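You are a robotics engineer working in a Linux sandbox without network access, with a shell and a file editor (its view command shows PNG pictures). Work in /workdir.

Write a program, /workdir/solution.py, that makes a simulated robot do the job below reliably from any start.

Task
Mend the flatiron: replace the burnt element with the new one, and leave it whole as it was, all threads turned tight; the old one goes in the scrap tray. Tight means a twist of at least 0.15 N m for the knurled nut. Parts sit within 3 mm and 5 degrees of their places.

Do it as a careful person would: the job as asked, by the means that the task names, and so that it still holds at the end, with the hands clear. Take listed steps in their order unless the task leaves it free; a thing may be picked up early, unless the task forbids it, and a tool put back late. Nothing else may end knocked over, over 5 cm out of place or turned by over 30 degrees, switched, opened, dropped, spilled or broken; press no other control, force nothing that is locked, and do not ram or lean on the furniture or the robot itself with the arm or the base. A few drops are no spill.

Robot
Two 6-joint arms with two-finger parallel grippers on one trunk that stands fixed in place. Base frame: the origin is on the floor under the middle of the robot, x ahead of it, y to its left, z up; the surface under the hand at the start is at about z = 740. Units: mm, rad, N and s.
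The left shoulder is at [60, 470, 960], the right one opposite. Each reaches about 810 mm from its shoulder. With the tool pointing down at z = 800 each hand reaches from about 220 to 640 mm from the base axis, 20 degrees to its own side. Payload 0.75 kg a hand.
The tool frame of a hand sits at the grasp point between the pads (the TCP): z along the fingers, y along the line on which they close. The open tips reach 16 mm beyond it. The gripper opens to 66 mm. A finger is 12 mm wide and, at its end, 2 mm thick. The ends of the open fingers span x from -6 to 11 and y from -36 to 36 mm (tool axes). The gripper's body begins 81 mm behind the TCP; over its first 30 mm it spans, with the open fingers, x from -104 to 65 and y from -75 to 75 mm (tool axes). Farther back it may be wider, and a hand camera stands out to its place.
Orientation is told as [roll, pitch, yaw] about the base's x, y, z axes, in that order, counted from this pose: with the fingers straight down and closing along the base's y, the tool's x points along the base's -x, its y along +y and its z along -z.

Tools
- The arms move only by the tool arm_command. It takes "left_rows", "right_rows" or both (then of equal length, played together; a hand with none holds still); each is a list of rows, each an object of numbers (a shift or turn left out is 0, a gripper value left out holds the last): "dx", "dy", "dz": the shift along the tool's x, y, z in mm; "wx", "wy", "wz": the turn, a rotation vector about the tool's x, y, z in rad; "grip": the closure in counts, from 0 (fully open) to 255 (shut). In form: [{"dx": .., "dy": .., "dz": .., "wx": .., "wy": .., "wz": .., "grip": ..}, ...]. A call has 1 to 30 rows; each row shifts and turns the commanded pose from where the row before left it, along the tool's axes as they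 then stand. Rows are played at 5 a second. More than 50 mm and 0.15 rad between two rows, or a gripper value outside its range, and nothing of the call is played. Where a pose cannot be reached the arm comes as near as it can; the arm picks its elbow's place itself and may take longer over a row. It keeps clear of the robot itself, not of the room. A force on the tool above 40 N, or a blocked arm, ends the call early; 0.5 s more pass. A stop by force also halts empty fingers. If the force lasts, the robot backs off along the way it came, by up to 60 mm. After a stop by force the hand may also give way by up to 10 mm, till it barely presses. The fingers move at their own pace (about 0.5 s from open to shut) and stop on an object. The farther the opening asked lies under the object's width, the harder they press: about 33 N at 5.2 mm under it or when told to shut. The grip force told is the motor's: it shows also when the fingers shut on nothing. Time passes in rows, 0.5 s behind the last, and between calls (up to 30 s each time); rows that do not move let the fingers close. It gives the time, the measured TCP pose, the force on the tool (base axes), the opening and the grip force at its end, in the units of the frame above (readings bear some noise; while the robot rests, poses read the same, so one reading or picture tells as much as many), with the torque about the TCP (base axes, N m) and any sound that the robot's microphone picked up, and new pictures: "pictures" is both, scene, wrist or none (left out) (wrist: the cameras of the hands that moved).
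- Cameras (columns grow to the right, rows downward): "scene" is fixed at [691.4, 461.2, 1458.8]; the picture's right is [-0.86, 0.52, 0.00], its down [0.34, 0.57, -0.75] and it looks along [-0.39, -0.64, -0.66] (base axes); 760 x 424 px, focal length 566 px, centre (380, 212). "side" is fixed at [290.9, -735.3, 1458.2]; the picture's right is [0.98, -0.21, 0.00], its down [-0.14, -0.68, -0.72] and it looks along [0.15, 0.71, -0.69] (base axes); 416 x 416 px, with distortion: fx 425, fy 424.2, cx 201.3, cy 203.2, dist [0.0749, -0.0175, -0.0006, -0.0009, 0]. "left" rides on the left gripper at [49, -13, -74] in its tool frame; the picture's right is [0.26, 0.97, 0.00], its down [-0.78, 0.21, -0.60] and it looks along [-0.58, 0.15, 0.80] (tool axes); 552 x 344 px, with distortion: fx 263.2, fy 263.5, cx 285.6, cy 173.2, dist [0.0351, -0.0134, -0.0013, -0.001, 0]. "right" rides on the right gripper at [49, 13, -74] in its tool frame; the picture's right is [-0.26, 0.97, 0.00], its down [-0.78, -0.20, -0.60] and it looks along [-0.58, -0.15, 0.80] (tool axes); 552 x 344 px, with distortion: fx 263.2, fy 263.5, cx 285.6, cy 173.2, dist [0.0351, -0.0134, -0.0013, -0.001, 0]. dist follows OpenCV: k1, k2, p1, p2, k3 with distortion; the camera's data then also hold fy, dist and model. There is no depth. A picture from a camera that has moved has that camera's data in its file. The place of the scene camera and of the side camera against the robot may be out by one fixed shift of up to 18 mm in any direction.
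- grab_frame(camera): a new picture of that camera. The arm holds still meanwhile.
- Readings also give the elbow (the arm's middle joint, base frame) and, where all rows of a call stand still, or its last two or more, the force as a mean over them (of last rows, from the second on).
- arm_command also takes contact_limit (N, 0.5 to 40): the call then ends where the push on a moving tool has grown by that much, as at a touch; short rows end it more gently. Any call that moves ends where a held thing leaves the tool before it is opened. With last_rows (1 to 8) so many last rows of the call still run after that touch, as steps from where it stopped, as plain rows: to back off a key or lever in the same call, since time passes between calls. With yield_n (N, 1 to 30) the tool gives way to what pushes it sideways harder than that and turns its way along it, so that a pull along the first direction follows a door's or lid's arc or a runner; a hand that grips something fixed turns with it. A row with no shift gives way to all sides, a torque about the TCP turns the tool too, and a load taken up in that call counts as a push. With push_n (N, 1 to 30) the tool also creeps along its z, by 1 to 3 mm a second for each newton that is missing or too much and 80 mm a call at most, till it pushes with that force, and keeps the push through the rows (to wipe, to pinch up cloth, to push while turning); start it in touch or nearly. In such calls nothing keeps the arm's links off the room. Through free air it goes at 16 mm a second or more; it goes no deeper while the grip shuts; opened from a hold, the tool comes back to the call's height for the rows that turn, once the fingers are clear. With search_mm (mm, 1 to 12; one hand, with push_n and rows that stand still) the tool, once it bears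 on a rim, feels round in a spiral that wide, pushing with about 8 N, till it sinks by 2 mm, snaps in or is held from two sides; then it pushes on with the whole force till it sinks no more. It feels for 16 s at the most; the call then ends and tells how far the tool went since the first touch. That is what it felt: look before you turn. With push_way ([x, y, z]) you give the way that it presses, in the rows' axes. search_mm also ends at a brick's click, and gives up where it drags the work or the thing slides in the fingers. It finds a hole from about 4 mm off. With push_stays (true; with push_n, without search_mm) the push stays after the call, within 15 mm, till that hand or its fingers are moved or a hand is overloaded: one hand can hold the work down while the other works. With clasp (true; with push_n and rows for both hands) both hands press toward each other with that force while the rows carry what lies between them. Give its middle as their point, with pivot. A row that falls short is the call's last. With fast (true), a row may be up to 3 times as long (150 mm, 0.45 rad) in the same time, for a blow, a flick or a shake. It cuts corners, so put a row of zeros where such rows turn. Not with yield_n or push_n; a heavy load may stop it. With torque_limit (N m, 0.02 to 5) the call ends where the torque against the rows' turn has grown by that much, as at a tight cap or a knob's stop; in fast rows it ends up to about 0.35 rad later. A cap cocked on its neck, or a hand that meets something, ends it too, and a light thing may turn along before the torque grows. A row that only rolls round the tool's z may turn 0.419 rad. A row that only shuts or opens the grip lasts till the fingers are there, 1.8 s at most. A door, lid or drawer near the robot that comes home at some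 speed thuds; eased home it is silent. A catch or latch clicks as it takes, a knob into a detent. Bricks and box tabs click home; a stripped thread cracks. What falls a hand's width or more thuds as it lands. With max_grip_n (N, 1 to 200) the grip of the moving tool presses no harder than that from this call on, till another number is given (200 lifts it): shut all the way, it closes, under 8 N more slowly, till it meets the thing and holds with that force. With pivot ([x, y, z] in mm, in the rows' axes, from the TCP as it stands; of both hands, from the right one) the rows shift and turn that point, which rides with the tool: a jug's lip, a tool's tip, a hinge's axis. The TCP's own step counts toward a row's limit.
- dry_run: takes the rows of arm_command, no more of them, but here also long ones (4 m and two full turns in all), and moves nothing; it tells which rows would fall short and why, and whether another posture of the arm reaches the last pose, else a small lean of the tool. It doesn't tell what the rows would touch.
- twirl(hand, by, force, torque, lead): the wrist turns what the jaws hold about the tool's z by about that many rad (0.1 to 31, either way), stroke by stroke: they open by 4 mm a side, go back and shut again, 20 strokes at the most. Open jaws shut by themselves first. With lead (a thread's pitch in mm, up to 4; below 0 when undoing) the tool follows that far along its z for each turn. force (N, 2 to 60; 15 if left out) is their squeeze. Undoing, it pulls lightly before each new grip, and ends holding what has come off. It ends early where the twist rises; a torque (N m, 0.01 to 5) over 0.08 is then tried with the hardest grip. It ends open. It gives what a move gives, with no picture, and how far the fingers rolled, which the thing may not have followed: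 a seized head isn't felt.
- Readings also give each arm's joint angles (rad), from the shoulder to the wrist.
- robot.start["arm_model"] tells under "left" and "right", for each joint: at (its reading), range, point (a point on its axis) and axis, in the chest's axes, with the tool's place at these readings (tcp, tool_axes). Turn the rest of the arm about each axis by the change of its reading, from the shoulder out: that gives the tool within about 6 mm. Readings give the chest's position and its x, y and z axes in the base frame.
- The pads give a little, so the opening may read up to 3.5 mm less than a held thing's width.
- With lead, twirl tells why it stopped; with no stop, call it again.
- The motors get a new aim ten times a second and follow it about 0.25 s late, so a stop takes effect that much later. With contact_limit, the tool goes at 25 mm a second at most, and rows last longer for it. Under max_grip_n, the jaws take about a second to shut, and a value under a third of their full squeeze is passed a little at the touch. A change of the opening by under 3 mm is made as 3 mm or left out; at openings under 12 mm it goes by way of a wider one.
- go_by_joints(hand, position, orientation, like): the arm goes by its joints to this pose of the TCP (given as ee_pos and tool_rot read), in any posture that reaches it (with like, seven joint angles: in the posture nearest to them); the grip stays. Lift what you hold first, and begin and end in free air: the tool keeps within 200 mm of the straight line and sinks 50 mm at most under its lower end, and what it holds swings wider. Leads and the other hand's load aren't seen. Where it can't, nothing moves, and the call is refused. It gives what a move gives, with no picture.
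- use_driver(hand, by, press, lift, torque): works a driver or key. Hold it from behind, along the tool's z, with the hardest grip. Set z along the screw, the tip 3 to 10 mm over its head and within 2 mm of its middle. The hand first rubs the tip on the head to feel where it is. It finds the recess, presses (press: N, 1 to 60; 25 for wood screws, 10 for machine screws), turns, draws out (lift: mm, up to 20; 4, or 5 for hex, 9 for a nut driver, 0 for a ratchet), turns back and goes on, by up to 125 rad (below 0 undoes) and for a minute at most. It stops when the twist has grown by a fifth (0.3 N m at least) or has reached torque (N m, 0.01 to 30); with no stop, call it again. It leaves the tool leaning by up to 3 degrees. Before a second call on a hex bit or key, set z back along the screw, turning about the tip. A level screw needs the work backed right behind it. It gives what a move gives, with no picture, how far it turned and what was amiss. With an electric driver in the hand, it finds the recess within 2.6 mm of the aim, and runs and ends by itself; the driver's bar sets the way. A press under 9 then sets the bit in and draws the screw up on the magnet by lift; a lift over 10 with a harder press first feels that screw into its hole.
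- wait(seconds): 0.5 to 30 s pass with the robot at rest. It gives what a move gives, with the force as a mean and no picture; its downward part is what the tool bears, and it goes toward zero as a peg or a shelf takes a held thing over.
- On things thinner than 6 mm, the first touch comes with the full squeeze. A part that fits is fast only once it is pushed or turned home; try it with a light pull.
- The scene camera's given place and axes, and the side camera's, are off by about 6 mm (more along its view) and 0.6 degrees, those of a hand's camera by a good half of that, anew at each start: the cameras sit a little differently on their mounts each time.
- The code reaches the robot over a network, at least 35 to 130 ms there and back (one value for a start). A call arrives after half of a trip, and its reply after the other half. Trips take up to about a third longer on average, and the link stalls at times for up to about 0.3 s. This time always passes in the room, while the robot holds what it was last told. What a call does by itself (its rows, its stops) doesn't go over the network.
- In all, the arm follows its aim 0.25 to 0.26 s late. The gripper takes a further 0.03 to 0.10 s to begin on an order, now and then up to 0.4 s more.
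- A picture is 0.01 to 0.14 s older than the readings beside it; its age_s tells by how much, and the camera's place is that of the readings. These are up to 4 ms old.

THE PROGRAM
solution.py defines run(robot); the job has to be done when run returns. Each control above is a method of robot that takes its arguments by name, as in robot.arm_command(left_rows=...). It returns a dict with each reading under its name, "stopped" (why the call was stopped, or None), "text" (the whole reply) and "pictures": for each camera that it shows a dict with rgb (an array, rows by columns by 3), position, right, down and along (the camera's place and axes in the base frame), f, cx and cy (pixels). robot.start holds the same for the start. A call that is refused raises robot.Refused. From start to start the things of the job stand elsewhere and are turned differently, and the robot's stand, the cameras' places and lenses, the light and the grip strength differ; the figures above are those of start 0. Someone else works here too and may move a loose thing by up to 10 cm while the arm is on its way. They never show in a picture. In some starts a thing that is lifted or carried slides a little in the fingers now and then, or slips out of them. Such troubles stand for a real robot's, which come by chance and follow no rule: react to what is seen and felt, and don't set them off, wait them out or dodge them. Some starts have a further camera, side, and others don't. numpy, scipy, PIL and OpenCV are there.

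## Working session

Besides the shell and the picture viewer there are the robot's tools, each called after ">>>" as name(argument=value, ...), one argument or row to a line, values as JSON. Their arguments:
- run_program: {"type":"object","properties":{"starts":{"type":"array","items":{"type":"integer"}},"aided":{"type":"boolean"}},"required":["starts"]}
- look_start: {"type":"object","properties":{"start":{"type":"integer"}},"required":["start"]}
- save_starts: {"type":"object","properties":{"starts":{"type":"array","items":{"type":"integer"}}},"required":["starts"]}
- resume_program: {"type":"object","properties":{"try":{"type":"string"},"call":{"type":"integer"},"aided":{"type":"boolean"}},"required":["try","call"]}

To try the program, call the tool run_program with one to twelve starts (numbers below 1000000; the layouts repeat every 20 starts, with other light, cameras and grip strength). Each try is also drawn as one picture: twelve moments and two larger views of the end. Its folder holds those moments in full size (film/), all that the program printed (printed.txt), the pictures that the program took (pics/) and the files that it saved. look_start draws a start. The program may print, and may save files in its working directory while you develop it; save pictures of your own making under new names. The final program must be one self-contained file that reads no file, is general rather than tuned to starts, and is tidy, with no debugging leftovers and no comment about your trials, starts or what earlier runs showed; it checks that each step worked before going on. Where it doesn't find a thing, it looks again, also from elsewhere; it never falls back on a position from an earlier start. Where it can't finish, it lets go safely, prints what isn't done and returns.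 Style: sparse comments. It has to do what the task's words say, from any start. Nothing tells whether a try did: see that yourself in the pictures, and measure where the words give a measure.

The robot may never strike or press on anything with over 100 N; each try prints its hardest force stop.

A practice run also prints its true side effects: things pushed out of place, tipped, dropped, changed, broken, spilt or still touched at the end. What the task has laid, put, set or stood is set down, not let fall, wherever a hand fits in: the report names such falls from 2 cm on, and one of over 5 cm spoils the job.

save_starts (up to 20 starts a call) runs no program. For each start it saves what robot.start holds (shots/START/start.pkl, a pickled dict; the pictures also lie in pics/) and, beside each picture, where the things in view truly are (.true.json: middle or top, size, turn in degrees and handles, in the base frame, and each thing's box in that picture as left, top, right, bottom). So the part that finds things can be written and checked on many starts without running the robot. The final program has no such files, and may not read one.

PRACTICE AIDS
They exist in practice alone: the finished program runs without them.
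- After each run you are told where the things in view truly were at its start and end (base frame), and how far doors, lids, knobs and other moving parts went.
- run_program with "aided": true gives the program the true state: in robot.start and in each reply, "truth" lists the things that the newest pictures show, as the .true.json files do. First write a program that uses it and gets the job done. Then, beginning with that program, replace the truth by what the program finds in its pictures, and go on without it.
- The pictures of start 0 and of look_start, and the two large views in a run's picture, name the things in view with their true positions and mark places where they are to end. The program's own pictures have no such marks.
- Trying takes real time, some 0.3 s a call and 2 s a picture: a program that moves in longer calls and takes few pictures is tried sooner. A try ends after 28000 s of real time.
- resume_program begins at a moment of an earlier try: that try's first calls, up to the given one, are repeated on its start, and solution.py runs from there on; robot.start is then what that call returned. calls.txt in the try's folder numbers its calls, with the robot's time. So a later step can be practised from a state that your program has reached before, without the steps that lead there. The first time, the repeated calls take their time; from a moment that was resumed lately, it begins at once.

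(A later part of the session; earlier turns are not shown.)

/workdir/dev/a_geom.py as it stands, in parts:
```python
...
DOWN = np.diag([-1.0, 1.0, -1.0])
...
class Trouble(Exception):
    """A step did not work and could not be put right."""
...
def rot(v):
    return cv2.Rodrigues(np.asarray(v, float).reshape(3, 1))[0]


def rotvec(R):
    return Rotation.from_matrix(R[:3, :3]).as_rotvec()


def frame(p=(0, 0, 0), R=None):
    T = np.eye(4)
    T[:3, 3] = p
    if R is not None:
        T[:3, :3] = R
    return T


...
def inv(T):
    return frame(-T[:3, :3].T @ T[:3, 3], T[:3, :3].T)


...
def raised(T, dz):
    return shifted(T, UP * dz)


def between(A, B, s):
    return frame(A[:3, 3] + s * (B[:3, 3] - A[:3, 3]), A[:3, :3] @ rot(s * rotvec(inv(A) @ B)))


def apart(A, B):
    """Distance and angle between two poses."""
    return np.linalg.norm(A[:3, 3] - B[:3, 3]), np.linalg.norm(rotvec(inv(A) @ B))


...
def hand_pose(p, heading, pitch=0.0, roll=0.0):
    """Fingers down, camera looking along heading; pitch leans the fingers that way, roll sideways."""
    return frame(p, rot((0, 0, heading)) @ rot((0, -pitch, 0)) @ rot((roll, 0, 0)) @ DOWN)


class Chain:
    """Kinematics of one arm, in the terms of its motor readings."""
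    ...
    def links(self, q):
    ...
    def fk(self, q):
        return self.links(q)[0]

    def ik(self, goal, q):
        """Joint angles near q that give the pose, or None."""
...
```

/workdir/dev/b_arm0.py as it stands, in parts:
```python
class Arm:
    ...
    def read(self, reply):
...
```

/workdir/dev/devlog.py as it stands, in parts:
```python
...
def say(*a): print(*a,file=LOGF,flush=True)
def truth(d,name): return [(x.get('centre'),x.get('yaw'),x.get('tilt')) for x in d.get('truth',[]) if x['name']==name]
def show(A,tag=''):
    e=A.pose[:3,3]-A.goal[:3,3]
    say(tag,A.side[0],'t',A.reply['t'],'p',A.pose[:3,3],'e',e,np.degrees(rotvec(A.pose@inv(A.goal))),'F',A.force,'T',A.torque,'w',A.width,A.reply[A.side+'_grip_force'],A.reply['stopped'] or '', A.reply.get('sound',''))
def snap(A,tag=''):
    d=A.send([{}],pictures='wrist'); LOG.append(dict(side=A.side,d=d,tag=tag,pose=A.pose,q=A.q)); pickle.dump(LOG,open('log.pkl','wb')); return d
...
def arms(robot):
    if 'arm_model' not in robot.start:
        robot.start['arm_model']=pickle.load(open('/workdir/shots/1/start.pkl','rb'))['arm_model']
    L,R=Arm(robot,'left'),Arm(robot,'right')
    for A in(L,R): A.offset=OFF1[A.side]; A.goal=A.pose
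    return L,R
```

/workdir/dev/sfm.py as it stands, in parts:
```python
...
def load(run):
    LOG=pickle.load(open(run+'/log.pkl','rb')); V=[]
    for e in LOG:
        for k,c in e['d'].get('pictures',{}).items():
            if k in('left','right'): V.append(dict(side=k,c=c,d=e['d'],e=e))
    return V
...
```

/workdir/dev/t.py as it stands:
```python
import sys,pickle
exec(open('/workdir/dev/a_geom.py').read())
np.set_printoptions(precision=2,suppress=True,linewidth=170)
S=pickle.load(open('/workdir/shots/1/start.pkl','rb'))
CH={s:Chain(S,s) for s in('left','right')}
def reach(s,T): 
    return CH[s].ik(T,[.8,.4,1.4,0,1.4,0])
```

View /workdir/tmp/a.png

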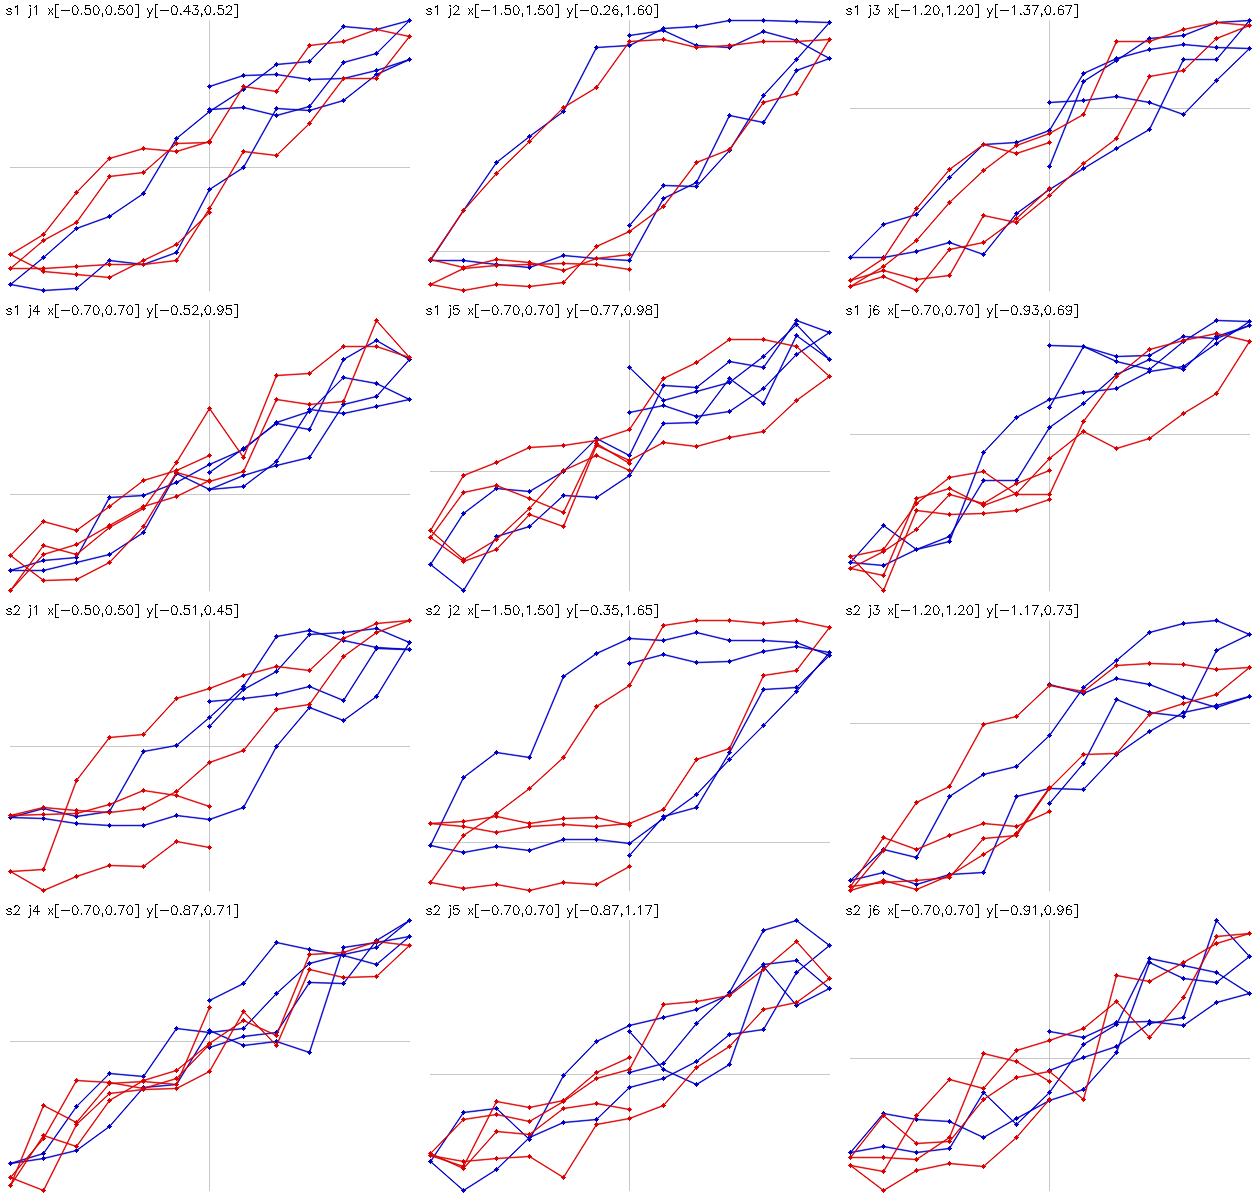

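```bash
cd /workdir && ls runs/003_start1 runs/009_start1 | head -30; head -c 1500 runs/009_start1/calls.txt; cat dev/e1.py dev/fit2.py; cat > tmp/p.py <<'E'
exec(open('/workdir/dev/t.py').read())
import glob
L=pickle.load(open('runs/007_start1/log.pkl','rb'))
d=L[0]['d']
print(d['text'])
print({k:v for k,v in d['pictures']['right'].items() if k!='rgb'})
E
python3 tmp/p.py
```

```text
runs/003_start1:
calls.txt
film
film.png
log.pkl
pics
printed.txt
sfm.pkl
solution.py

runs/009_start1:
calls.txt
film
film.png
id.pkl
log.txt
pics
printed.txt
solution.py
1 3.4 s arm_command
2 6.8 s arm_command
3 7.6 s arm_command
4 8.4 s arm_command
5 9.2 s arm_command
6 10.0 s arm_command
7 10.8 s arm_command
8 11.6 s arm_command
9 12.3 s arm_command
10 13.2 s arm_command
11 13.9 s arm_command
12 14.8 s arm_command
13 15.8 s arm_command
14 16.6 s arm_command
15 17.4 s arm_command
16 18.2 s arm_command
17 19.1 s arm_command
18 19.9 s arm_command
19 20.8 s arm_command
20 21.9 s arm_command
21 22.8 s arm_command
22 23.6 s arm_command
23 24.4 s arm_command
24 25.2 s arm_command
25 25.9 s arm_command
26 26.9 s arm_command
27 27.7 s arm_command
28 28.4 s arm_command
29 29.2 s arm_command
30 30.1 s arm_command
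31 31.1 s arm_command
32 31.8 s arm_command
33 32.6 s arm_command
34 33.4 s arm_command
35 34.2 s arm_command
36 35.3 s arm_command
37 36.1 s arm_command
38 36.9 s arm_command
39 37.7 s arm_command
40 38.5 s arm_command
41 39.3 s arm_command
42 40.1 s arm_command
43 40.9 s arm_command
44 41.7 s arm_command
45 42.5 s arm_command
46 43.3 s arm_command
47 44.1 s arm_command
48 44.9 s arm_command
49 45.7 s arm_command
50 46.5 s arm_command
51 47.3 s arm_command
52 48.1 s arm_command
53 48.9 s arm_command
54 49.7 s arm_command
55 50.5 s arm_command
56 51.3 s arm_command
57 52.1 s arm_command
58 52.9 s arm_command
59 53.7 s arm_command
60 54.5 s arm_command
61 55.3 s arm_command
62 56.1 s arm_command
63 56.9 s arm_command
64 57.7 s arm_command
65 58.5 s arm_command
66 59.3 s arm_command
67 60.1 s arm_command
68 60.9 s arm_command
69 61.7 s arm_commdef run(robot):
    print(robot.start.get('truth'))
    L=Arm(robot,'left'); R=Arm(robot,'right')
    D=rpy([0,0,0])
    d=L.go([260,330,1050],D); print(d['text']); print({k:v for k,v in d.items() if k not in('text','pictures')})
    for i in range(2):
        L.cmd([{}]); L.show()
    for p,r in [([300,-100,950],[0,0,0]),([340,-100,900],[0,0,0]),([360,-102,850],[0,0,0]),([360,-102,830],[0,0,0]),([360,-102,900],[0,0,0]),([330,-30,900],[0,0,0]),([360,-150,900],[0,0,1.57]),([360,-102,850],[0,0,1.57]),([360,-102,900],[0,0,0.8]),([300,-102,900],[0,0.3,0.0]),([400,-240,850],[0,0,0.0]),([330,-330,1000],[0,0,0.0])]:
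        d=R.go(p,rpy(r),pictures='wrist')
    for p,r in [([300,200,950],[0,0,0]),([330,230,870],[0,0,0]),([360,250,820],[0,0,0]),([360,250,820],[0,0,-1.57]),([360,130,860],[0,0,-1.57]),([360,53,850],[0,0,-1.57]),([360,53,850],[0,0,0]),([360,153,950],[0,0,0])]:
        d=L.go(p,rpy(r),pictures='wrist')
    for i in range(8):
        L.go(L.cp+[1,0,0],L.cR)
    for i in range(8):
        L.go(L.cp+[-1,0,0],L.cR)
    for i in range(8):
        L.go(L.cp+[0,1,0],L.cR)
    for i in range(8):
        L.go(L.cp+[0,0,1],L.cR)
    for i in range(8):
        L.go(L.cp+[0,0,-1],L.cR)
    d=L.cmd([{'grip':255}],pictures='wrist'); L.show()
    d=L.cmd([{'grip':170}],pictures='wrist'); L.show()
    d=robot.grab_frame(camera='left'); print({k:v for k,v in d.items() if k not in('pictures',)})
    print(robot.dry_run(left_rows=[{'dx':-400,'dy':-300}]))
    dump()
from fit import *
run=sys.argv[1]; st=int(sys.argv[2])
V,obs,X,e=pickle.load(open(run+'/sfm.pkl','rb'))
AM=pickle.load(open(f'shots/{st}/start.pkl','rb'))['arm_model']
last={}
for v in V:
    sd=v['side']; d=v['d']; v['tp']=np.array(d[sd+'_ee_pos']); v['tR']=rpy(d[sd+'_tool_rot']); v['q']=np.array(d[sd+'_joint angles'])
    v['fk']=fk(AM[sd],v['q']); q6=np.delete(v['q'],2)
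    v['dir']=np.sign(q6-last.get(sd,q6)); last[sd]=q6
    p,R,ax,pt=v['fk']
    ms=[(0.8,(pt[1]+pt[2])/2,1),(0.9,(pt[2]+pt[4])/2,2),(0.9,p-R[:,2]*120,5)]
    v['tau']=np.array([sum(m*np.cross((c-pt[j])/1000,[0,0,-9.81])@ax[j] for m,c,k in ms if k>=j) for j in range(6)])
V=[v for v in V if v['ninl']>55]
def res(x,mode):
    out=[]
    G=Rot.from_rotvec(x[:3]).as_matrix(); c=np.array([400,0,800])
    for v in V:
        y=x[7:37] if v['side']=='left' else x[37:67]
        dq=y[:6].copy()
        if 'c' in mode: dq+=y[12:18]*v['tau']
        if 'b' in mode: dq+=y[18:24]*v['dir']
        if 'g' in mode: dq+=y[24:30]*(np.delete(v['q'],2)-[.7,.4,1.4,0,1.4,0])
        q=v['q']+np.insert(dq,2,0)
        p1,R1,_,_=fk(AM[v['side']],q); p0,R_0=v['fk'][:2]
        D=R1@R_0.T
        cp=p1+D@(v['p']-v['tp'])+(v['tp']-p0)+R1@y[6:9]; cR=D@v['R']@Rot.from_rotvec(y[9:12]).as_matrix()
        tp=c+(1+x[6])*G@(v['pt']-c)+x[3:6]; tR=G@v['Rt']
        dR=tR@cR.T
        out.append(np.r_[tp+dR@(v['tp']-v['p'])-(cp+v['tp']-v['p']),np.degrees(Rot.from_matrix(dR).as_rotvec())*4])
    return np.array(out)
for mode in ['']:
    pw=np.r_[np.zeros(7),np.tile([3]*6+[.1]*3+[50]*3+[3]*18,2)]
    f=lambda x:np.r_[res(x,mode).ravel(),x*pw]
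    x=np.zeros(67)
    for it in range(3):
        r=f(x)
        if it<2: J=np.array([(f(x+np.eye(67)[k]*1e-5)-r)/1e-5 for k in range(67)]).T
        x=x-np.linalg.lstsq(J,r,rcond=None)[0]
    r=res(x,mode); r[:,3:]/=4
    print('MODE',mode,'rms',r.std(0),'gauge',np.degrees(x[:3]),x[3:6],x[6]*100)
    if mode in('','cb','cbg'):
      for y in (x[7:37],x[37:67]): print('  off',np.degrees(y[:6]),'cam',y[6:9],np.degrees(y[9:12]),'\n    comp',np.degrees(y[12:18]),'back',np.degrees(y[18:24]),'gain',np.degrees(y[24:30]))
print(np.array([v['tau'] for v in V]).mean(0),np.array([v['tau'] for v in V]).std(0))
t: 156.7
left_ee_pos: [403.1, 147.4, 947.6]
left_tool_rot: [-0.033, -0.039, -1.581]
left_force: [4.8, -3.7, -1.0]
left_mean force: [4.59, -4.16, -0.12]
left_torque: [-0.1, -0.02, -0.02]
left_gripper_width: 66.0
left_grip_force: 0.0
left_joint angles: [0.733, 0.422, 0.0, 1.356, 0.052, 1.363, -0.86]
left_elbow: [192.2, 351.0, 1209.2]
right_ee_pos: [355.1, -94.5, 852.4]
right_tool_rot: [-0.05, -0.002, 2.154]
right_force: [0.3, 0.6, -3.8]
right_mean force: [0.69, 1.13, -2.95]
right_torque: [0.1, -0.14, 0.0]
right_gripper_width: 19.7
right_grip_force: 22.7
right_joint angles: [0.911, 0.524, 0.0, 1.527, -0.017, 1.044, -1.236]
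right_elbow: [183.8, -310.9, 1190.0]
right joints allow a turn about the tool's z of: [4.189, -1.745]
chest position: [0.0, -0.1, 960.0]
chest axes: [[1.0, 0.0, 0.0], [0.0, 1.0, 0.0], [0.0, 0.0, 1.0]]
{'position': array([ 368.2, -144.1,  926.7]), 'right': array([-0.95, -0.32, -0.05]), 'down': array([-0.28,  0.74,  0.61]), 'along': array([-0.16,  0.59, -0.79]), 'f': 263.2, 'cx': 285.6, 'cy': 173.2, 'fy': 263.5, 'dist': array([ 0.04, -0.01, -0.  , -0.  ,  0.  ]), 'model': 'radial', 'age_s': 0.043}
```

```bash
cd /workdir && cat > tmp/p.py <<'E'
exec(open('/workdir/dev/t.py').read())
np.set_printoptions(precision=3,suppress=True,linewidth=170)
L=pickle.load(open('runs/003_start1/log.pkl','rb'))
print(L[0].keys())
for side in ('left','right'):
  A=[];B=[];C=[];Q=[]
  for l in L:
    d=l['d'] if 'd' in l else l
    if side not in d.get('pictures',{}) or side+'_ee_pos' not in d: continue
    told=frame(d[side+'_ee_pos'],Rotation.from_euler('xyz',d[side+'_tool_rot']).as_matrix()@DOWN)
    q=np.array(d[side+'_joint angles'])[CH[side].live]
    F=CH[side].fk(q)
    c=d['pictures'][side]; Rc=Rotation.from_matrix(np.array([c['right'],c['down'],c['along']]).T).as_matrix()
    cam=frame(c['position'],Rc)
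    v=lambda T:np.r_[T[:3,3],np.degrees(rotvec(T))]
    A.append(v(inv(F)@told)); B.append(inv(F)@cam); C.append(inv(told)@cam); Q.append(np.degrees(CH[side].ik(told,q)-q))
  B=[v(b@inv(B[0])) for b in B]; C=[v(b@inv(C[0])) for b in C]
  print(side,len(A)); print('fk->told',np.mean(A,0),np.std(A,0)); print('fk->cam',np.std(B,0)); print('told->cam',np.std(C,0)); print('dq',np.mean(Q,0),np.std(Q,0))
print(repr(c['right']),c['position'], [float(x) for x in c['right']],d[side+'_tool_rot'])
E
python3 tmp/p.py
```

```text
dict_keys(['side', 'cp', 'cR', 'd'])
left 45
fk->told [ 0.002  0.147 -0.027  0.003 -0.006 -0.009] [0.246 0.234 0.295 0.057 0.051 0.058]
fk->cam [0.279 0.23  0.314 0.055 0.056 0.049]
told->cam [0.14  0.14  0.119 0.057 0.038 0.034]
dq [-0.02  -0.015  0.018 -0.008 -0.008 -0.012] [0.035 0.05  0.073 0.05  0.059 0.054]
right 45
fk->told [-0.033  0.069 -0.021  0.002  0.004  0.001] [0.235 0.312 0.318 0.062 0.057 0.066]
fk->cam [0.19  0.313 0.345 0.054 0.068 0.053]
told->cam [0.177 0.175 0.145 0.043 0.055 0.032]
dq [ 0.012  0.017 -0.028  0.004  0.013  0.012] [0.041 0.049 0.081 0.05  0.064 0.053]
array([-0.374,  0.918,  0.13 ]) [ 343.7 -234.  1017. ] [-0.3737, 0.9184, 0.1301] [0.011, -0.002, 0.007]
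```

```bash
cd /workdir && python3 - <<'E'
import json,glob
f=sorted(glob.glob('shots/1/pics/*.true.json'))
for x in json.load(open(f[-2])) if isinstance(json.load(open(f[-2])),list) else json.load(open(f[-2])).items(): print(str(x)[:2500])
E
cat runs/007_start1/log.txt | cut -c1-260; ls runs/007_start1/pics runs/006_start1/pics | head -60
```

```text
('time_s', 0.0)
('things', [{'name': 'new element', 'centre': [360.0, 206.0, 773.0], 'size': [207.0, 90.0, 22.0], 'yaw': -90.0, 'tilt': 0, 'foot_top_z': [762.0, 784.0], 'box': [337, 155, 370, 205]}, {'name': 'iron cover', 'centre': [360.0, -38.0, 804.0], 'size': [230.0, 106.0, 83.0], 'yaw': -90.0, 'tilt': 0, 'foot_top_z': [762.0, 846.0], 'box': [350, 199, 414, 283]}, {'name': 'knurled nut', 'centre': [360.0, -102.0, 802.0], 'size': [22.0, 22.0, 16.0], 'yaw': -90.0, 'tilt': 0, 'foot_top_z': [794.0, 810.0], 'box': [395, 245, 406, 257]}, {'name': 'knurled nut', 'centre': [360.0, 53.0, 802.0], 'size': [22.0, 22.0, 16.0], 'yaw': -90.0, 'tilt': 0, 'foot_top_z': [794.0, 810.0], 'box': [368, 200, 378, 210]}, {'name': 'scrap', 'top': [420.0, -243.0, 756.0], 'size': [119.0, 244.0], 'yaw': -90.0}, {'name': 'sole plate', 'centre': [360.0, -39.0, 779.0], 'size': [233.0, 108.0, 55.0], 'yaw': -90.0, 'tilt': 0, 'foot_top_z': [752.0, 807.0], 'box': [350, 203, 414, 287]}, {'name': 'iron repair board', 'centre': [420.0, 0.0, 751.0], 'size': [620.0, 290.0, 22.0], 'yaw': -90.0, 'tilt': 0, 'foot_top_z': [740.0, 762.0], 'box': [326, 146, 542, 364]}, {'name': 'scrap tray', 'centre': [420.0, -243.0, 763.0], 'size': [125.0, 250.0, 22.0], 'yaw': -90.0, 'tilt': 0, 'foot_top_z': [752.0, 774.0], 'box': [386, 265, 532, 352]}, {'name': 'thread cop', 'centre': [390.0, 375.0, 775.0], 'size': [44.0, 44.0, 70.0], 'yaw': -90.0, 'tilt': 0, 'foot_top_z': [740.0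, 810.0], 'box': [333, 125, 351, 152]}, {'name': 'binding tape roll', 'centre': [308.0, 375.0, 750.0], 'size': [50.0, 50.0, 20.0], 'yaw': -90.0, 'tilt': 0, 'foot_top_z': [740.0, 760.0]}, {'name': 'wedge pusher', 'centre': [472.0, 375.0, 791.0], 'size': [24.0, 24.0, 95.0], 'yaw': -90.0, 'tilt': 0, 'foot_top_z': [744.0, 839.0]}, {'name': 'coil drift', 'centre': [532.0, 375.0, 803.0], 'size': [18.0, 18.0, 118.0], 'yaw': -90.0, 'tilt': 0, 'foot_top_z': [744.0, 862.0], 'box': [389, 98, 396, 132]}])
lift r t 155.9 p [ 351.4  -102.92  849.19] e [-0.87 -0.2  -2.24] [0.11 0.16 0.41] F [ 0.6  1.6 -3.5] T [ 0.1  -0.11  0.02] w 19.7 23.0  
[([358.0, -102.0, 836.0], -26.0, 0), ([360.0, 53.0, 802.0], -90.0, 0)]
 r t 160.4 p [ 290.78 -138.91  785.25] e [-1.22  1.09  0.25] [0.09 0.06 0.35] F [-0.5  1.2  1.6] T [-0.07  0.03 -0.02] w 19.7 23.1  
[([299.0, -138.0, 771.0], -64.0, 0), ([360.0, 53.0, 802.0], -90.0, 0)]
 r t 162.4 p [ 291.19 -139.87  773.94] e [-0.81  0.13  1.94] [0.02 0.15 0.16] F [-1.6 -2.2  8. ] T [-0.23  0.15  0.01] w 19.7 22.9  
[([299.0, -139.0, 760.0], -64.0, 0), ([360.0, 53.0, 802.0], -90.0, 0)]
 r t 163.2 p [ 291.76 -138.84  772.98] e [-0.24  1.16  2.98] [ 0.14 -0.17 -0.26] F [-5.3 -3.8 15.9] T [-0.18  0.26  0.  ] w 19.7 23.1  
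[([300.0, -139.0, 760.0], -65.0, 0), ([360.0, 53.0, 802.0], -90.0, 0)]
[([300.0, -138.0, 760.0], -65.0, 0), ([360.0, 53.0, 802.0], -90.0, 0)]
 l t 171.9 p [354.27  50.5  837.04] e [ 1.77 -2.5   2.04] [-0.83 -0.67 -0.16] F [0.5 0.2 1.8] T [0.05 0.09 0.03] w 29.9 0.2  
 l t 172.7 p [353.15  52.96 833.69] e [ 0.65 -0.04 -1.31] [-0.02 -0.2   0.13] F [-1.1  2.8  0.6] T [-0.1  -0.06 -0.01] w 29.9 0.0  
 l t 173.5 p [352.07  52.92 817.61] e [-0.43 -0.08  1.61] [ 0.09  0.24 -0.02] F [ 0.5 -1.   2.8] T [ 0.12  0.02 -0.01] w 29.9 0.1  
 l t 174.3 p [352.16  53.93 813.95] e [-0.34  0.93 -2.05] [ 0.38  0.35 -0.03] F [-1.7  1.5  1. ] T [0.01 0.11 0.05] w 29.9 0.1  
 l t 175.1 p [352.88  53.78 810.67] e [ 0.38  0.78 -5.33] [ 0.06 -0.04  0.11] F [ 3.3 -5.1 -1.7] T [ 0.05  0.1  -0.01] w 29.9 0.1  
rolled l t 176.9 p [357.98  57.92 810.7 ] e [ 5.48  4.92 -5.3 ] [  0.26  -0.03 -46.15] F [ 4.8 -2.3 -0.3] T [-0.02  0.14  0.1 ] w 30.3 0.8  
first l t 179.1 p [361.74  66.73 810.82] e [ 9.24 13.73 -5.18] [ 1.46 -0.04 12.07] F [-1.6  1.6 -0.3] T [-0.11 -0.03  0.06] w 0.0 24.5 stopped in row 4 (left hand): the held thing left the tool; the commanded pose is now the measured one 
      [([359.0, 50.0, 802.0], -99.0, 0)]
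plain x3 l t 188.1 p [362.34  66.72 811.71] e [ 9.84 13.72 -4.29] [ 1.36 -0.1  11.66] F [-0.3 -0.1  1. ] T [-0.09 -0.01  0.01] w 0.0 24.0  
      [([358.0, 50.0, 802.0], -95.0, 0)]
plain x3 l t 197.1 p [362.46  66.62 812.42] e [ 9.96 13.62 -3.58] [ 1.47 -0.1  11.79] F [ 1.2 -1.9 -0.4] T [-0.03  0.01  0.01] w 0.0 25.5  
      [([358.0, 50.0, 802.0], -86.0, 0)]
nowait x3 l t 206.1 p [362.28  67.32 812.73] e [ 9.78 14.32 -3.27] [ 1.54 -0.09 11.68] F [ 0.7 -1.5  0.1] T [0.02 0.08 0.02] w 0.0 24.4  
      [([358.0, 50.0, 802.0], -17.0, 0)]
nowait x3 l t 215.2 p [361.56  66.14 813.09] e [ 9.06 13.14 -2.91] [ 1.35  0.01 11.79] F [-0.1 -0.7  0.5] T [-0.08 -0.06 -0.01] w 0.0 24.1  
      [([358.0, 50.0, 802.0], 58.0, 0)]
row 2 steps farther than a row can; nothing moved
runs/006_start1/pics:
019_left.json
019_left.png
048_left.json
048_left.png
049_right.json
049_right.png
059_left.json
059_left.png
060_right.json
060_right.png
071_left.json
071_left.png
072_right.json
072_right.png
082_left.json
082_left.png
083_right.json
083_right.png
092_left.json
092_left.png
094_right.json
094_right.png
103_left.json
103_left.png
104_right.json
104_right.png

runs/007_start1/pics:
095_right.json
095_right.png
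100_right.json
100_right.png
105_right.json
105_right.png
116_left.json
116_left.png
127_left.json
127_left.png
```

```bash
cd /workdir && cat > dev/b_arm.py <<'E'


# ---------------------------------------------------------------- the soft arm

class Arm:
    """One arm. Poses are corrected by the joint offsets; orders lead each joint through its friction."""
    SLACK = np.radians([0.07, 0.09, 0.1, 0.07, 0.07, 0.12])

    def __init__(self, robot, side):
        self.robot, self.side = robot, side
        self.chain = Chain(robot.start, side)
        self.offset = np.zeros(6)
        self.read(robot.start)
        # How far each joint rests from its order after a move down (row 0) or up (row 1) its range.
        self.trail = np.radians([[0.12, 1.2, 0.08, 0.25, 0.3, 0.1], [-0.12, 0.0, -0.55, 0.1, 0.1, -0.1]])
        self.order = self.q - self.trail.mean(0)
        self.aim = self.chain.fk(self.order)
        self.goal = self.pose

    def read(self, reply):
        self.reply = reply
        get = lambda name: reply[f"{self.side}_{name}"]
        self.told = frame(get("ee_pos"), Rotation.from_euler("xyz", get("tool_rot")).as_matrix() @ DOWN)
        angles = np.array(get("joint angles"))[self.chain.live]
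        q = self.chain.ik(self.told, angles)
        self.q = angles if q is None else q
        self.force, self.torque = np.array(get("force")), np.array(get("torque"))
        self.width = get("gripper_width")

    @property
    def pose(self):
        return self.chain.fk(self.q + self.offset)

    def send(self, rows, **options):
        reply = self.robot.arm_command(**{self.side + "_rows": rows}, **options)
        self.read(reply)
        if reply["stopped"]:
            self.aim, self.order, self.goal = self.told, self.q, self.pose
        return reply

    def row(self, order):
        aim = self.chain.fk(order)
        step = inv(self.aim) @ aim
        self.aim, self.order = aim, order
        return dict(zip(("dx", "dy", "dz", "wx", "wy", "wz"), map(float, np.r_[step[:3, 3], rotvec(step)])))

    def move(self, goal, step=35.0, turn=0.11, free=True, **options):
        """Straight move. A free one starts from the measured pose and learns the friction."""
        begin = self.pose if free else self.goal
        dist, angle = apart(begin, goal)
        n = max(1, math.ceil(max(dist / step, angle / turn)))
        q = self.chain.ik(begin, self.q + self.offset)
        order, way, orders = self.order, np.zeros(6), []
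        for k in range(1, n + 1):
            pose = between(begin, goal, k / n)
            want = self.chain.ik(pose, q)
            if want is None:
                raise Trouble(f"the {self.side} arm cannot reach {np.round(pose[:3, 3])}")
            go = np.abs(want - q) > self.SLACK
            want[:3] = np.where(go[:3], want[:3], q[:3])
            T, axes, points = self.chain.links(want)
            J = np.r_[np.cross(axes, T[:3, 3] - points).T[:2, 3:], 60 * axes.T[:, 3:]]
            want[3:] += np.linalg.lstsq(J, np.r_[(pose - T)[:2, 3], 60 * rotvec(pose @ inv(T))], rcond=None)[0]
            go = np.abs(want - q) > self.SLACK
            way = np.where(go, np.sign(want - q), way)
            order = np.where(go, want - self.offset - np.where(way > 0, self.trail[1], self.trail[0]), order)
            q = np.where(go, want, q)
            orders.append(order)
        rows = [self.row(order) for order in orders] + [{}]
        self.goal = goal
        for i in range(0, len(rows), 30):
            if self.send(rows[i:i + 30], **options)["stopped"]:
                return False
        if free:
            self.trail += 0.8 * np.array([way < 0, way > 0]) * (self.q - order - self.trail)
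        return True

    def settle(self, goal, side=0.6, height=1.2, tries=5):
        for _ in range(tries):
            self.move(goal)
            miss = self.pose[:3, 3] - goal[:3, 3]
            if np.hypot(*miss[:2]) < side and abs(miss[2]) < height and apart(self.pose, goal)[1] < 0.012:
                break

    def roll(self, angle, rate=0.41):
        """Rows that turn the tool about its own axis."""
        n = math.ceil(abs(angle) / rate)
        self.aim = self.aim @ frame(R=rot((0, 0, angle)))
        self.order = self.chain.ik(self.aim, self.order)
        return [{"wz": angle / n}] * n

    def grip(self, width, **options):
        return self.send([jaws(width)], **options)


def jaws(width):
    return {"grip": float(np.clip(255 * (1 - width / 66), 0, 255))}
E
cat > dev/e7.py <<'E'
import time
def nutoff(A,p,h,park):
    G=lambda z: hand_pose([p[0],p[1],z],h)@frame([-1,0,0])
    A.grip(29); A.move(G(870)); show(A); 
    for z in (835,825,819,815.5): A.move(G(z)); show(A)
    def mine(d): return min(truth(d,'knurled nut'),key=lambda n:abs(n[0][1]-p[1]))
    S=1.22
    A.send(A.roll(S/2)); show(A,'rolled')
    A.grip(0); show(A,'grip')
    d=A.send(A.roll(-S)); show(A,'first'); say(mine(d))
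    for i in range(11):
        rows=[]; t=time.time()
        for k in range(3):
            rows+=[jaws(28)]+A.roll(S)+[jaws(17)]+A.roll(-S)
        d=A.send(rows); show(A,i); say('   ',mine(d),time.time()-t)
        if d['stopped']: return False
        if i in(3,6): 
            A.aim=A.aim@frame([0,0,-2]); A.order=A.chain.ik(A.aim,A.order); A.send([{'dz':-2}])
    A.send([jaws(28)]+A.roll(S/2)+[jaws(0)])
    A.move(raised(A.pose,35),step=10); show(A,'lift'); say(truth(A.reply,'knurled nut'))
    if A.width<15: return False
    P=lambda z:hand_pose([park[0],park[1],z],h)
    A.move(P(850)); A.move(P(800)); A.move(P(785)); show(A); snap(A,'nut')
    A.move(P(771),step=5,free=False); show(A); say(truth(A.reply,'knurled nut'))
    A.grip(36); A.move(P(900)); return True
def run(robot):
    L,R=arms(robot); h=math.pi/2
    L.move(hand_pose([400,200,950],-h)); show(L)
    R.move(hand_pose([350,-150,950],h)); show(R)
    if not nutoff(R,(352.3,-102.7),h,(292,-140)): return
    R.move(hand_pose([350,-260,950],h))
    if not nutoff(L,(352.5,54),-h,(292,100)): return
    C=lambda z,x=352.4,y=-26: hand_pose([x,y,z],-h)@frame([-2,0,0])
    L.grip(45); L.move(C(900)); snap(L,'cover above'); L.settle(C(860)); L.move(C(845)); show(L); snap(L,'cover open')
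    L.grip(0); show(L,'cover grip'); snap(L,'cover grip')
    for z in (855,870,890,920): L.move(C(z),step=8); show(L); say(truth(L.reply,'iron cover'))
    snap(L,'cover up'); say(L.reply['truth'])
E
cat dev/a_geom.py dev/b_arm.py dev/devlog.py dev/e7.py > solution.py
```

```text
(no output)
```

>>> run_program(
  starts=[1],
  aided=true,
)

```text
start 1: the program crashed; ended at 113 s after 33 calls; force stops 3, the hardest at 54 N; side effects: none; picture: runs/010_start1/film.png
truly, at the start (base frame, mm): new element middle [360.0, 206.0, 773.0], turned -90.0 degrees; iron cover middle [360.0, -38.0, 804.0], turned -90.0 degrees; knurled nut middle [360.0, -102.0, 802.0], turned -90.0 degrees; knurled nut middle [360.0, 53.0, 802.0], turned -90.0 degrees; scrap top [420.0, -243.0, 756.0], turned -90.0 degrees; sole plate middle [360.0, -39.0, 779.0], turned -90.0 degrees; iron repair board middle [420.0, 0.0, 751.0], turned -90.0 degrees; scrap tray middle [420.0, -243.0, 763.0], turned -90.0 degrees; thread cop middle [390.0, 375.0, 775.0], turned -90.0 degrees; binding tape roll middle [308.0, 375.0, 750.0], turned -90.0 degrees; wedge pusher middle [472.0, 375.0, 791.0], turned -90.0 degrees; coil drift middle [532.0, 375.0, 803.0], turned -90.0 degrees
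truly, at the end (base frame, mm): new element middle [325.0, 168.0, 773.0], turned -93.0 degrees; iron cover middle [314.0, -74.0, 808.0], turned -91.0 degrees; knurled nut middle [313.0, -138.0, 813.0], turned 67.0 degrees; knurled nut middle [315.0, 17.0, 804.0], turned -91.0 degrees; scrap top [366.0, -282.0, 756.0], turned -92.0 degrees; sole plate middle [315.0, -75.0, 784.0], turned -91.0 degrees; iron repair board middle [375.0, -40.0, 751.0], turned -92.0 degrees; scrap tray middle [366.0, -282.0, 763.0], turned -92.0 degrees; wedge pusher middle [472.0, 375.0, 791.0], turned -90.0 degrees; thread cop middle [390.0, 375.0, 775.0], turned -90.0 degrees; coil drift middle [532.0, 375.0, 803.0], turned -90.0 degrees; tool stand middle [502.0, 375.0, 754.0], turned -90.0 degrees; binding tape roll middle [308.0, 375.0, 750.0], turned -90.0 degrees; flatiron leaflet middle [713.0, 24.0, 873.0], turned -84.0 degrees; duster middle [403.0, 563.0, 771.0], its own corners [[386.0, 565.0, 751.0], [421.0, 477.0, 764.0], [403.0, 604.0, 767.0], [433.0, 662.0, 768.0]], 18% lying open; caddy middle [430.0, 550.0, 790.0], turned -90.0 degrees
Traceback (most recent call last):
  File "solution.py", line 275, in run
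    if not nutoff(R,(352.3,-102.7),h,(292,-140)): return
           ~~~~~~^^^^^^^^^^^^^^^^^^^^^^^^^^^^^^^
  File "solution.py", line 270, in nutoff
    A.grip(36); A.move(P(900)); return True
                ~~~~~~^^^^^^^^
  File "solution.py", line 200, in move
    if self.send(rows[i:i + 30], **options)["stopped"]:
       ~~~~~~~~~^^^^^^^^^^^^^^^^^^^^^^^^^^^
  File "solution.py", line 163, in send
    reply = self.robot.arm_command(**{self.side + "_rows": rows}, **options)
Refused: row 1 steps farther than a row can; nothing moved
```

```bash
cd /workdir; cut -c1-250 runs/010_start1/log.txt
```

```text
 l t 3.8 p [398.31 200.39 947.17] e [-1.69  0.39 -2.83] [ 0.    0.38 -0.07] F [-3.9  2.5 -2. ] T [-0.02 -0.1  -0.01] w 66.0 0.0  
 r t 7.5 p [ 348.39 -150.82  948.  ] e [-1.61 -0.82 -2.  ] [-0.39  0.52  0.03] F [-0.1 -1.2  1.1] T [-0.15  0.08  0.  ] w 66.0 0.0  
 r t 9.9 p [ 351.2  -101.05  869.  ] e [-1.1   0.65 -1.  ] [-0.12  0.1   0.01] F [-2.8 -3.8  1. ] T [-0.08  0.08  0.  ] w 28.9 0.1  
 r t 10.9 p [ 351.67 -101.03  836.  ] e [-0.63  0.67  1.  ] [ 0.25 -0.03  0.02] F [-0.2  0.2  0.7] T [-0.12  0.06  0.  ] w 28.9 0.0  
 r t 11.9 p [ 352.6  -101.83  825.86] e [ 0.3  -0.13  0.86] [ 0.11 -0.26  0.16] F [0.  0.9 1.4] T [-0.1   0.07 -0.02] w 28.9 0.0  
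 r t 12.9 p [ 352.21 -102.08  818.67] e [-0.09 -0.38 -0.33] [-0.01 -0.2   0.09] F [-0.5 -0.6  2.2] T [-0.05 -0.04  0.01] w 28.9 0.0  
 r t 13.9 p [ 351.58 -102.77  814.46] e [-0.72 -1.07 -1.04] [-0.38  0.17  0.1 ] F [-1.7 -2.6  1.7] T [-0.04  0.05 -0.01] w 28.9 0.1  
rolled r t 15.0 p [ 351.26 -103.16  813.29] e [-1.04 -1.46 -2.21] [ -0.57   0.18 -34.72] F [-3.1 -3.4  0. ] T [ 0.02 -0.07  0.  ] w 28.9 0.1  
grip r t 16.0 p [ 351.55 -103.25  813.19] e [-0.75 -1.55 -2.31] [ -0.54   0.24 -34.72] F [-2.6 -4.1  1.4] T [ 0.04 -0.07  0.04] w 20.1 33.2  
first r t 17.2 p [ 353.56 -103.27  813.23] e [ 1.26 -1.57 -2.27] [-0.23  0.23 34.51] F [ 0.3 -0.4  0.4] T [-0.05 -0.2   0.01] w 19.4 32.8  
([360.0, -101.0, 802.0], -28.0, 0)
0 r t 25.0 p [ 353.67 -102.98  813.43] e [ 1.37 -1.28 -2.07] [-0.25  0.22 33.99] F [1.3 0.6 3.7] T [-0.13  0.12 -0.06] w 19.7 16.2  
    ([360.0, -102.0, 802.0], 150.0, 0) 35.50102114677429
1 r t 32.2 p [ 353.67 -102.59  813.43] e [ 1.37 -0.89 -2.07] [-0.28  0.21 33.54] F [0.1 0.5 6.6] T [ 0.15  0.25 -0.15] w 21.1 19.4  
    ([360.0, -101.0, 803.0], -52.0, 0) 43.372416973114014
2 r t 39.8 p [ 353.66 -102.56  813.05] e [ 1.36 -0.86 -2.45] [-0.18  0.35 33.59] F [1.3 1.  2.6] T [ 0.06  0.13 -0.13] w 21.1 20.1  
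    ([360.0, -101.0, 803.0], 126.0, 0) 55.61316657066345
3 r t 46.8 p [ 353.66 -102.97  812.75] e [ 1.36 -1.27 -2.75] [-0.27  0.34 34.11] F [0.3 0.3 0.2] T [-0.02  0.23 -0.07] w 19.7 16.8  
    ([360.0, -101.0, 804.0], -74.0, 0) 40.87932538986206
4 r t 55.4 p [ 353.63 -104.16  813.21] e [ 1.33 -2.46 -2.29] [-0.51  0.58 33.83] F [1.  0.8 0.2] T [-0.06 -0.01 -0.05] w 19.7 16.2  
    ([359.0, -102.0, 804.0], 106.0, 0) 50.144665479660034
5 r t 63.2 p [ 353.24 -103.97  813.21] e [ 0.94 -2.27 -2.29] [-0.55  0.57 34.23] F [ 0.4 -1.   0.1] T [-0.08 -0.02 -0.02] w 19.7 16.9  
    ([360.0, -102.0, 805.0], -74.0, 0) 43.78133845329285
6 r t 70.9 p [ 353.14 -103.56  813.29] e [ 0.84 -1.86 -2.21] [-0.41  0.48 33.14] F [ 1.6  0.4 -0.2] T [ 0.1   0.16 -0.21] w 19.7 15.5  
    ([360.0, -102.0, 805.0], 102.0, 0) 44.46664381027222
7 r t 79.3 p [ 353.13 -104.05  813.73] e [ 0.83 -2.35 -1.77] [-0.58  0.69 34.12] F [1.5 1.7 0.3] T [-0.03 -0.05 -0.03] w 19.7 16.2  
    ([360.0, -102.0, 806.0], -79.0, 0) 39.020909547805786
8 r t 86.8 p [ 353.42 -104.05  813.43] e [ 1.12 -2.35 -2.07] [-0.58  0.69 34.  ] F [0.8 1.  0.6] T [-0.09  0.09 -0.03] w 20.4 21.4  
    ([360.0, -102.0, 806.0], 89.0, 0) 39.68263339996338
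9 r t 95.1 p [ 354.22 -104.76  813.71] e [ 1.92 -3.06 -1.79] [-0.58  0.57 34.63] F [ 2.8  1.9 -0.3] T [-0.09  0.03 -0.03] w 19.7 16.4  
    ([360.0, -102.0, 807.0], -118.0, 0) 45.558892011642456
10 r t 102.3 p [ 353.63 -104.27  813.71] e [ 1.33 -2.57 -1.79] [-0.62  0.56 33.95] F [1.8 1.4 0.2] T [-0.08  0.07 -0.02] w 19.7 15.7  
    ([360.0, -103.0, 807.0], 54.0, 0) 32.76665687561035
lift r t 106.1 p [ 350.29 -107.13  821.52] e [ -2.16  -3.86 -27.19] [-1.98  1.41 -0.04] F [ 11.9  13.6 -17.3] T [ 0.14 -0.31 -0.01] w 19.7 32.8  
[([358.0, -105.0, 813.0], 65.0, 2), ([359.0, 50.0, 804.0], -91.0, 2)]
 r t 109.5 p [ 304.98 -137.71  814.14] e [0. 0. 0.] [0. 0. 0.] F [-2.1 -1.8  8.2] T [ 0.11 -0.06 -0.03] w 19.4 33.0 stopped in row 2 (right hand): the force on the tool passed its limit at 49 N (the readings are from after the stop); the commanded po
 r t 111.8 p [ 304.57 -138.07  813.98] e [0. 0. 0.] [0. 0. 0.] F [-1.6 -2.   5. ] T [ 0.05 -0.13  0.  ] w 19.4 32.5 stopped in row 5 (right hand): the force on the tool passed its limit at 54 N (the readings are from after the stop); the commanded po
[([312.0, -138.0, 812.0], 67.0, 3), ([315.0, 17.0, 804.0], -91.0, 3)]
```

```bash
cd /workdir
python3 - <<'E'
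s=open('dev/b_arm.py').read()
s=s.replace("""        self.trail = np.radians([[0.12, 1.2, 0.08, 0.25, 0.3, 0.1], [-0.12, 0.0, -0.55, 0.1, 0.1, -0.1]])
""","""        self.trail = self.TRAIL.copy()
""")
s=s.replace("""    SLACK = np.radians([0.07, 0.09, 0.1, 0.07, 0.07, 0.12])
""","""    SLACK = np.radians([0.07, 0.09, 0.1, 0.07, 0.07, 0.12])
    TRAIL = np.radians([[0.12, 1.2, 0.08, 0.25, 0.3, 0.1], [-0.12, 0.0, -0.55, 0.1, 0.1, -0.1]])
    TRAIL_SPAN = np.radians([[0.3, 1.3, 0.5, 0.8, 0.8, 0.5], [0.3, 0.6, 0.9, 0.8, 0.8, 0.5]])
""")
s=s.replace("""(self.q - order - self.trail)
""","""(self.q - order - self.trail)
            self.trail = np.clip(self.trail, self.TRAIL - self.TRAIL_SPAN, self.TRAIL + self.TRAIL_SPAN)
""")
s=s.replace("step=35.0, turn=0.11","step=30.0, turn=0.1")
open('dev/b_arm.py','w').write(s)
s=open('dev/e7.py').read()
a=s.index("    for i in range(11):"); b=s.index("    P=lambda z")
s=s[:a]+'''    for i in range(16):
        rows=[]; t=time.time()
        for k in range(3):
            rows+=[jaws(28)]+A.roll(S)+[jaws(17)]+A.roll(-S)
        d=A.send(rows); show(A,i); say('   ',mine(d),time.time()-t)
        if d['stopped']: return False
        if i>=9:
            A.send([jaws(28)]+A.roll(S/2)+[jaws(14)]); T=A.pose; A.goal=T
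            A.move(raised(T,10),step=5,free=False); show(A,'pull'); say('   ',mine(A.reply))
            if A.pose[2,3]-T[2,3]>6: break
            A.grip(28); A.move(G(820)); A.move(G(817)); show(A,'back'); A.send(A.roll(-S/2))
    else: return False
    A.move(raised(T,30),step=10); show(A,'lift'); say(truth(A.reply,'knurled nut'))
    if A.width<15 or A.pose[2,3]-T[2,3]<24: return False
'''+s[b:]
s=s.replace("S=1.22","S=1.35").replace("A.roll(S)","A.roll(S,.35)").replace("A.roll(-S)","A.roll(-S,.35)")
open('dev/e7.py','w').write(s)
E
cat dev/a_geom.py dev/b_arm.py dev/devlog.py dev/e7.py > solution.py
```

```text
(no output)
```

>>> run_program(
  starts=[1],
  aided=true,
)

```text
start 1: the program ran to its end; ended at 302 s after 99 calls; force stops 0; side effects: ir hood is still touched; picture: runs/011_start1/film.png
truly, at the start (base frame, mm): new element middle [360.0, 206.0, 773.0], turned -90.0 degrees; iron cover middle [360.0, -38.0, 804.0], turned -90.0 degrees; knurled nut middle [360.0, -102.0, 802.0], turned -90.0 degrees; knurled nut middle [360.0, 53.0, 802.0], turned -90.0 degrees; scrap top [420.0, -243.0, 756.0], turned -90.0 degrees; sole plate middle [360.0, -39.0, 779.0], turned -90.0 degrees; iron repair board middle [420.0, 0.0, 751.0], turned -90.0 degrees; scrap tray middle [420.0, -243.0, 763.0], turned -90.0 degrees; thread cop middle [390.0, 375.0, 775.0], turned -90.0 degrees; binding tape roll middle [308.0, 375.0, 750.0], turned -90.0 degrees; wedge pusher middle [472.0, 375.0, 791.0], turned -90.0 degrees; coil drift middle [532.0, 375.0, 803.0], turned -90.0 degrees
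truly, at the end (base frame, mm): new element middle [360.0, 206.0, 773.0], turned -90.0 degrees; pressure plate middle [360.0, -34.0, 774.0], turned -89.0 degrees; iron cover middle [360.0, -39.0, 877.0], turned -89.0 degrees; knurled nut middle [300.0, -142.0, 760.0], turned -135.0 degrees; knurled nut middle [297.0, 98.0, 760.0], turned 61.0 degrees; scrap top [420.0, -243.0, 756.0], turned -90.0 degrees; sole plate middle [360.0, -38.0, 779.0], turned -89.0 degrees; iron repair board middle [420.0, 0.0, 751.0], turned -90.0 degrees; scrap tray middle [420.0, -243.0, 763.0], turned -90.0 degrees; flatiron leaflet middle [713.0, 24.0, 873.0], turned -84.0 degrees; thread cop middle [390.0, 375.0, 775.0], turned -90.0 degrees; wedge pusher middle [472.0, 375.0, 791.0], turned -90.0 degrees; binding tape roll middle [308.0, 375.0, 750.0], turned -90.0 degrees
```

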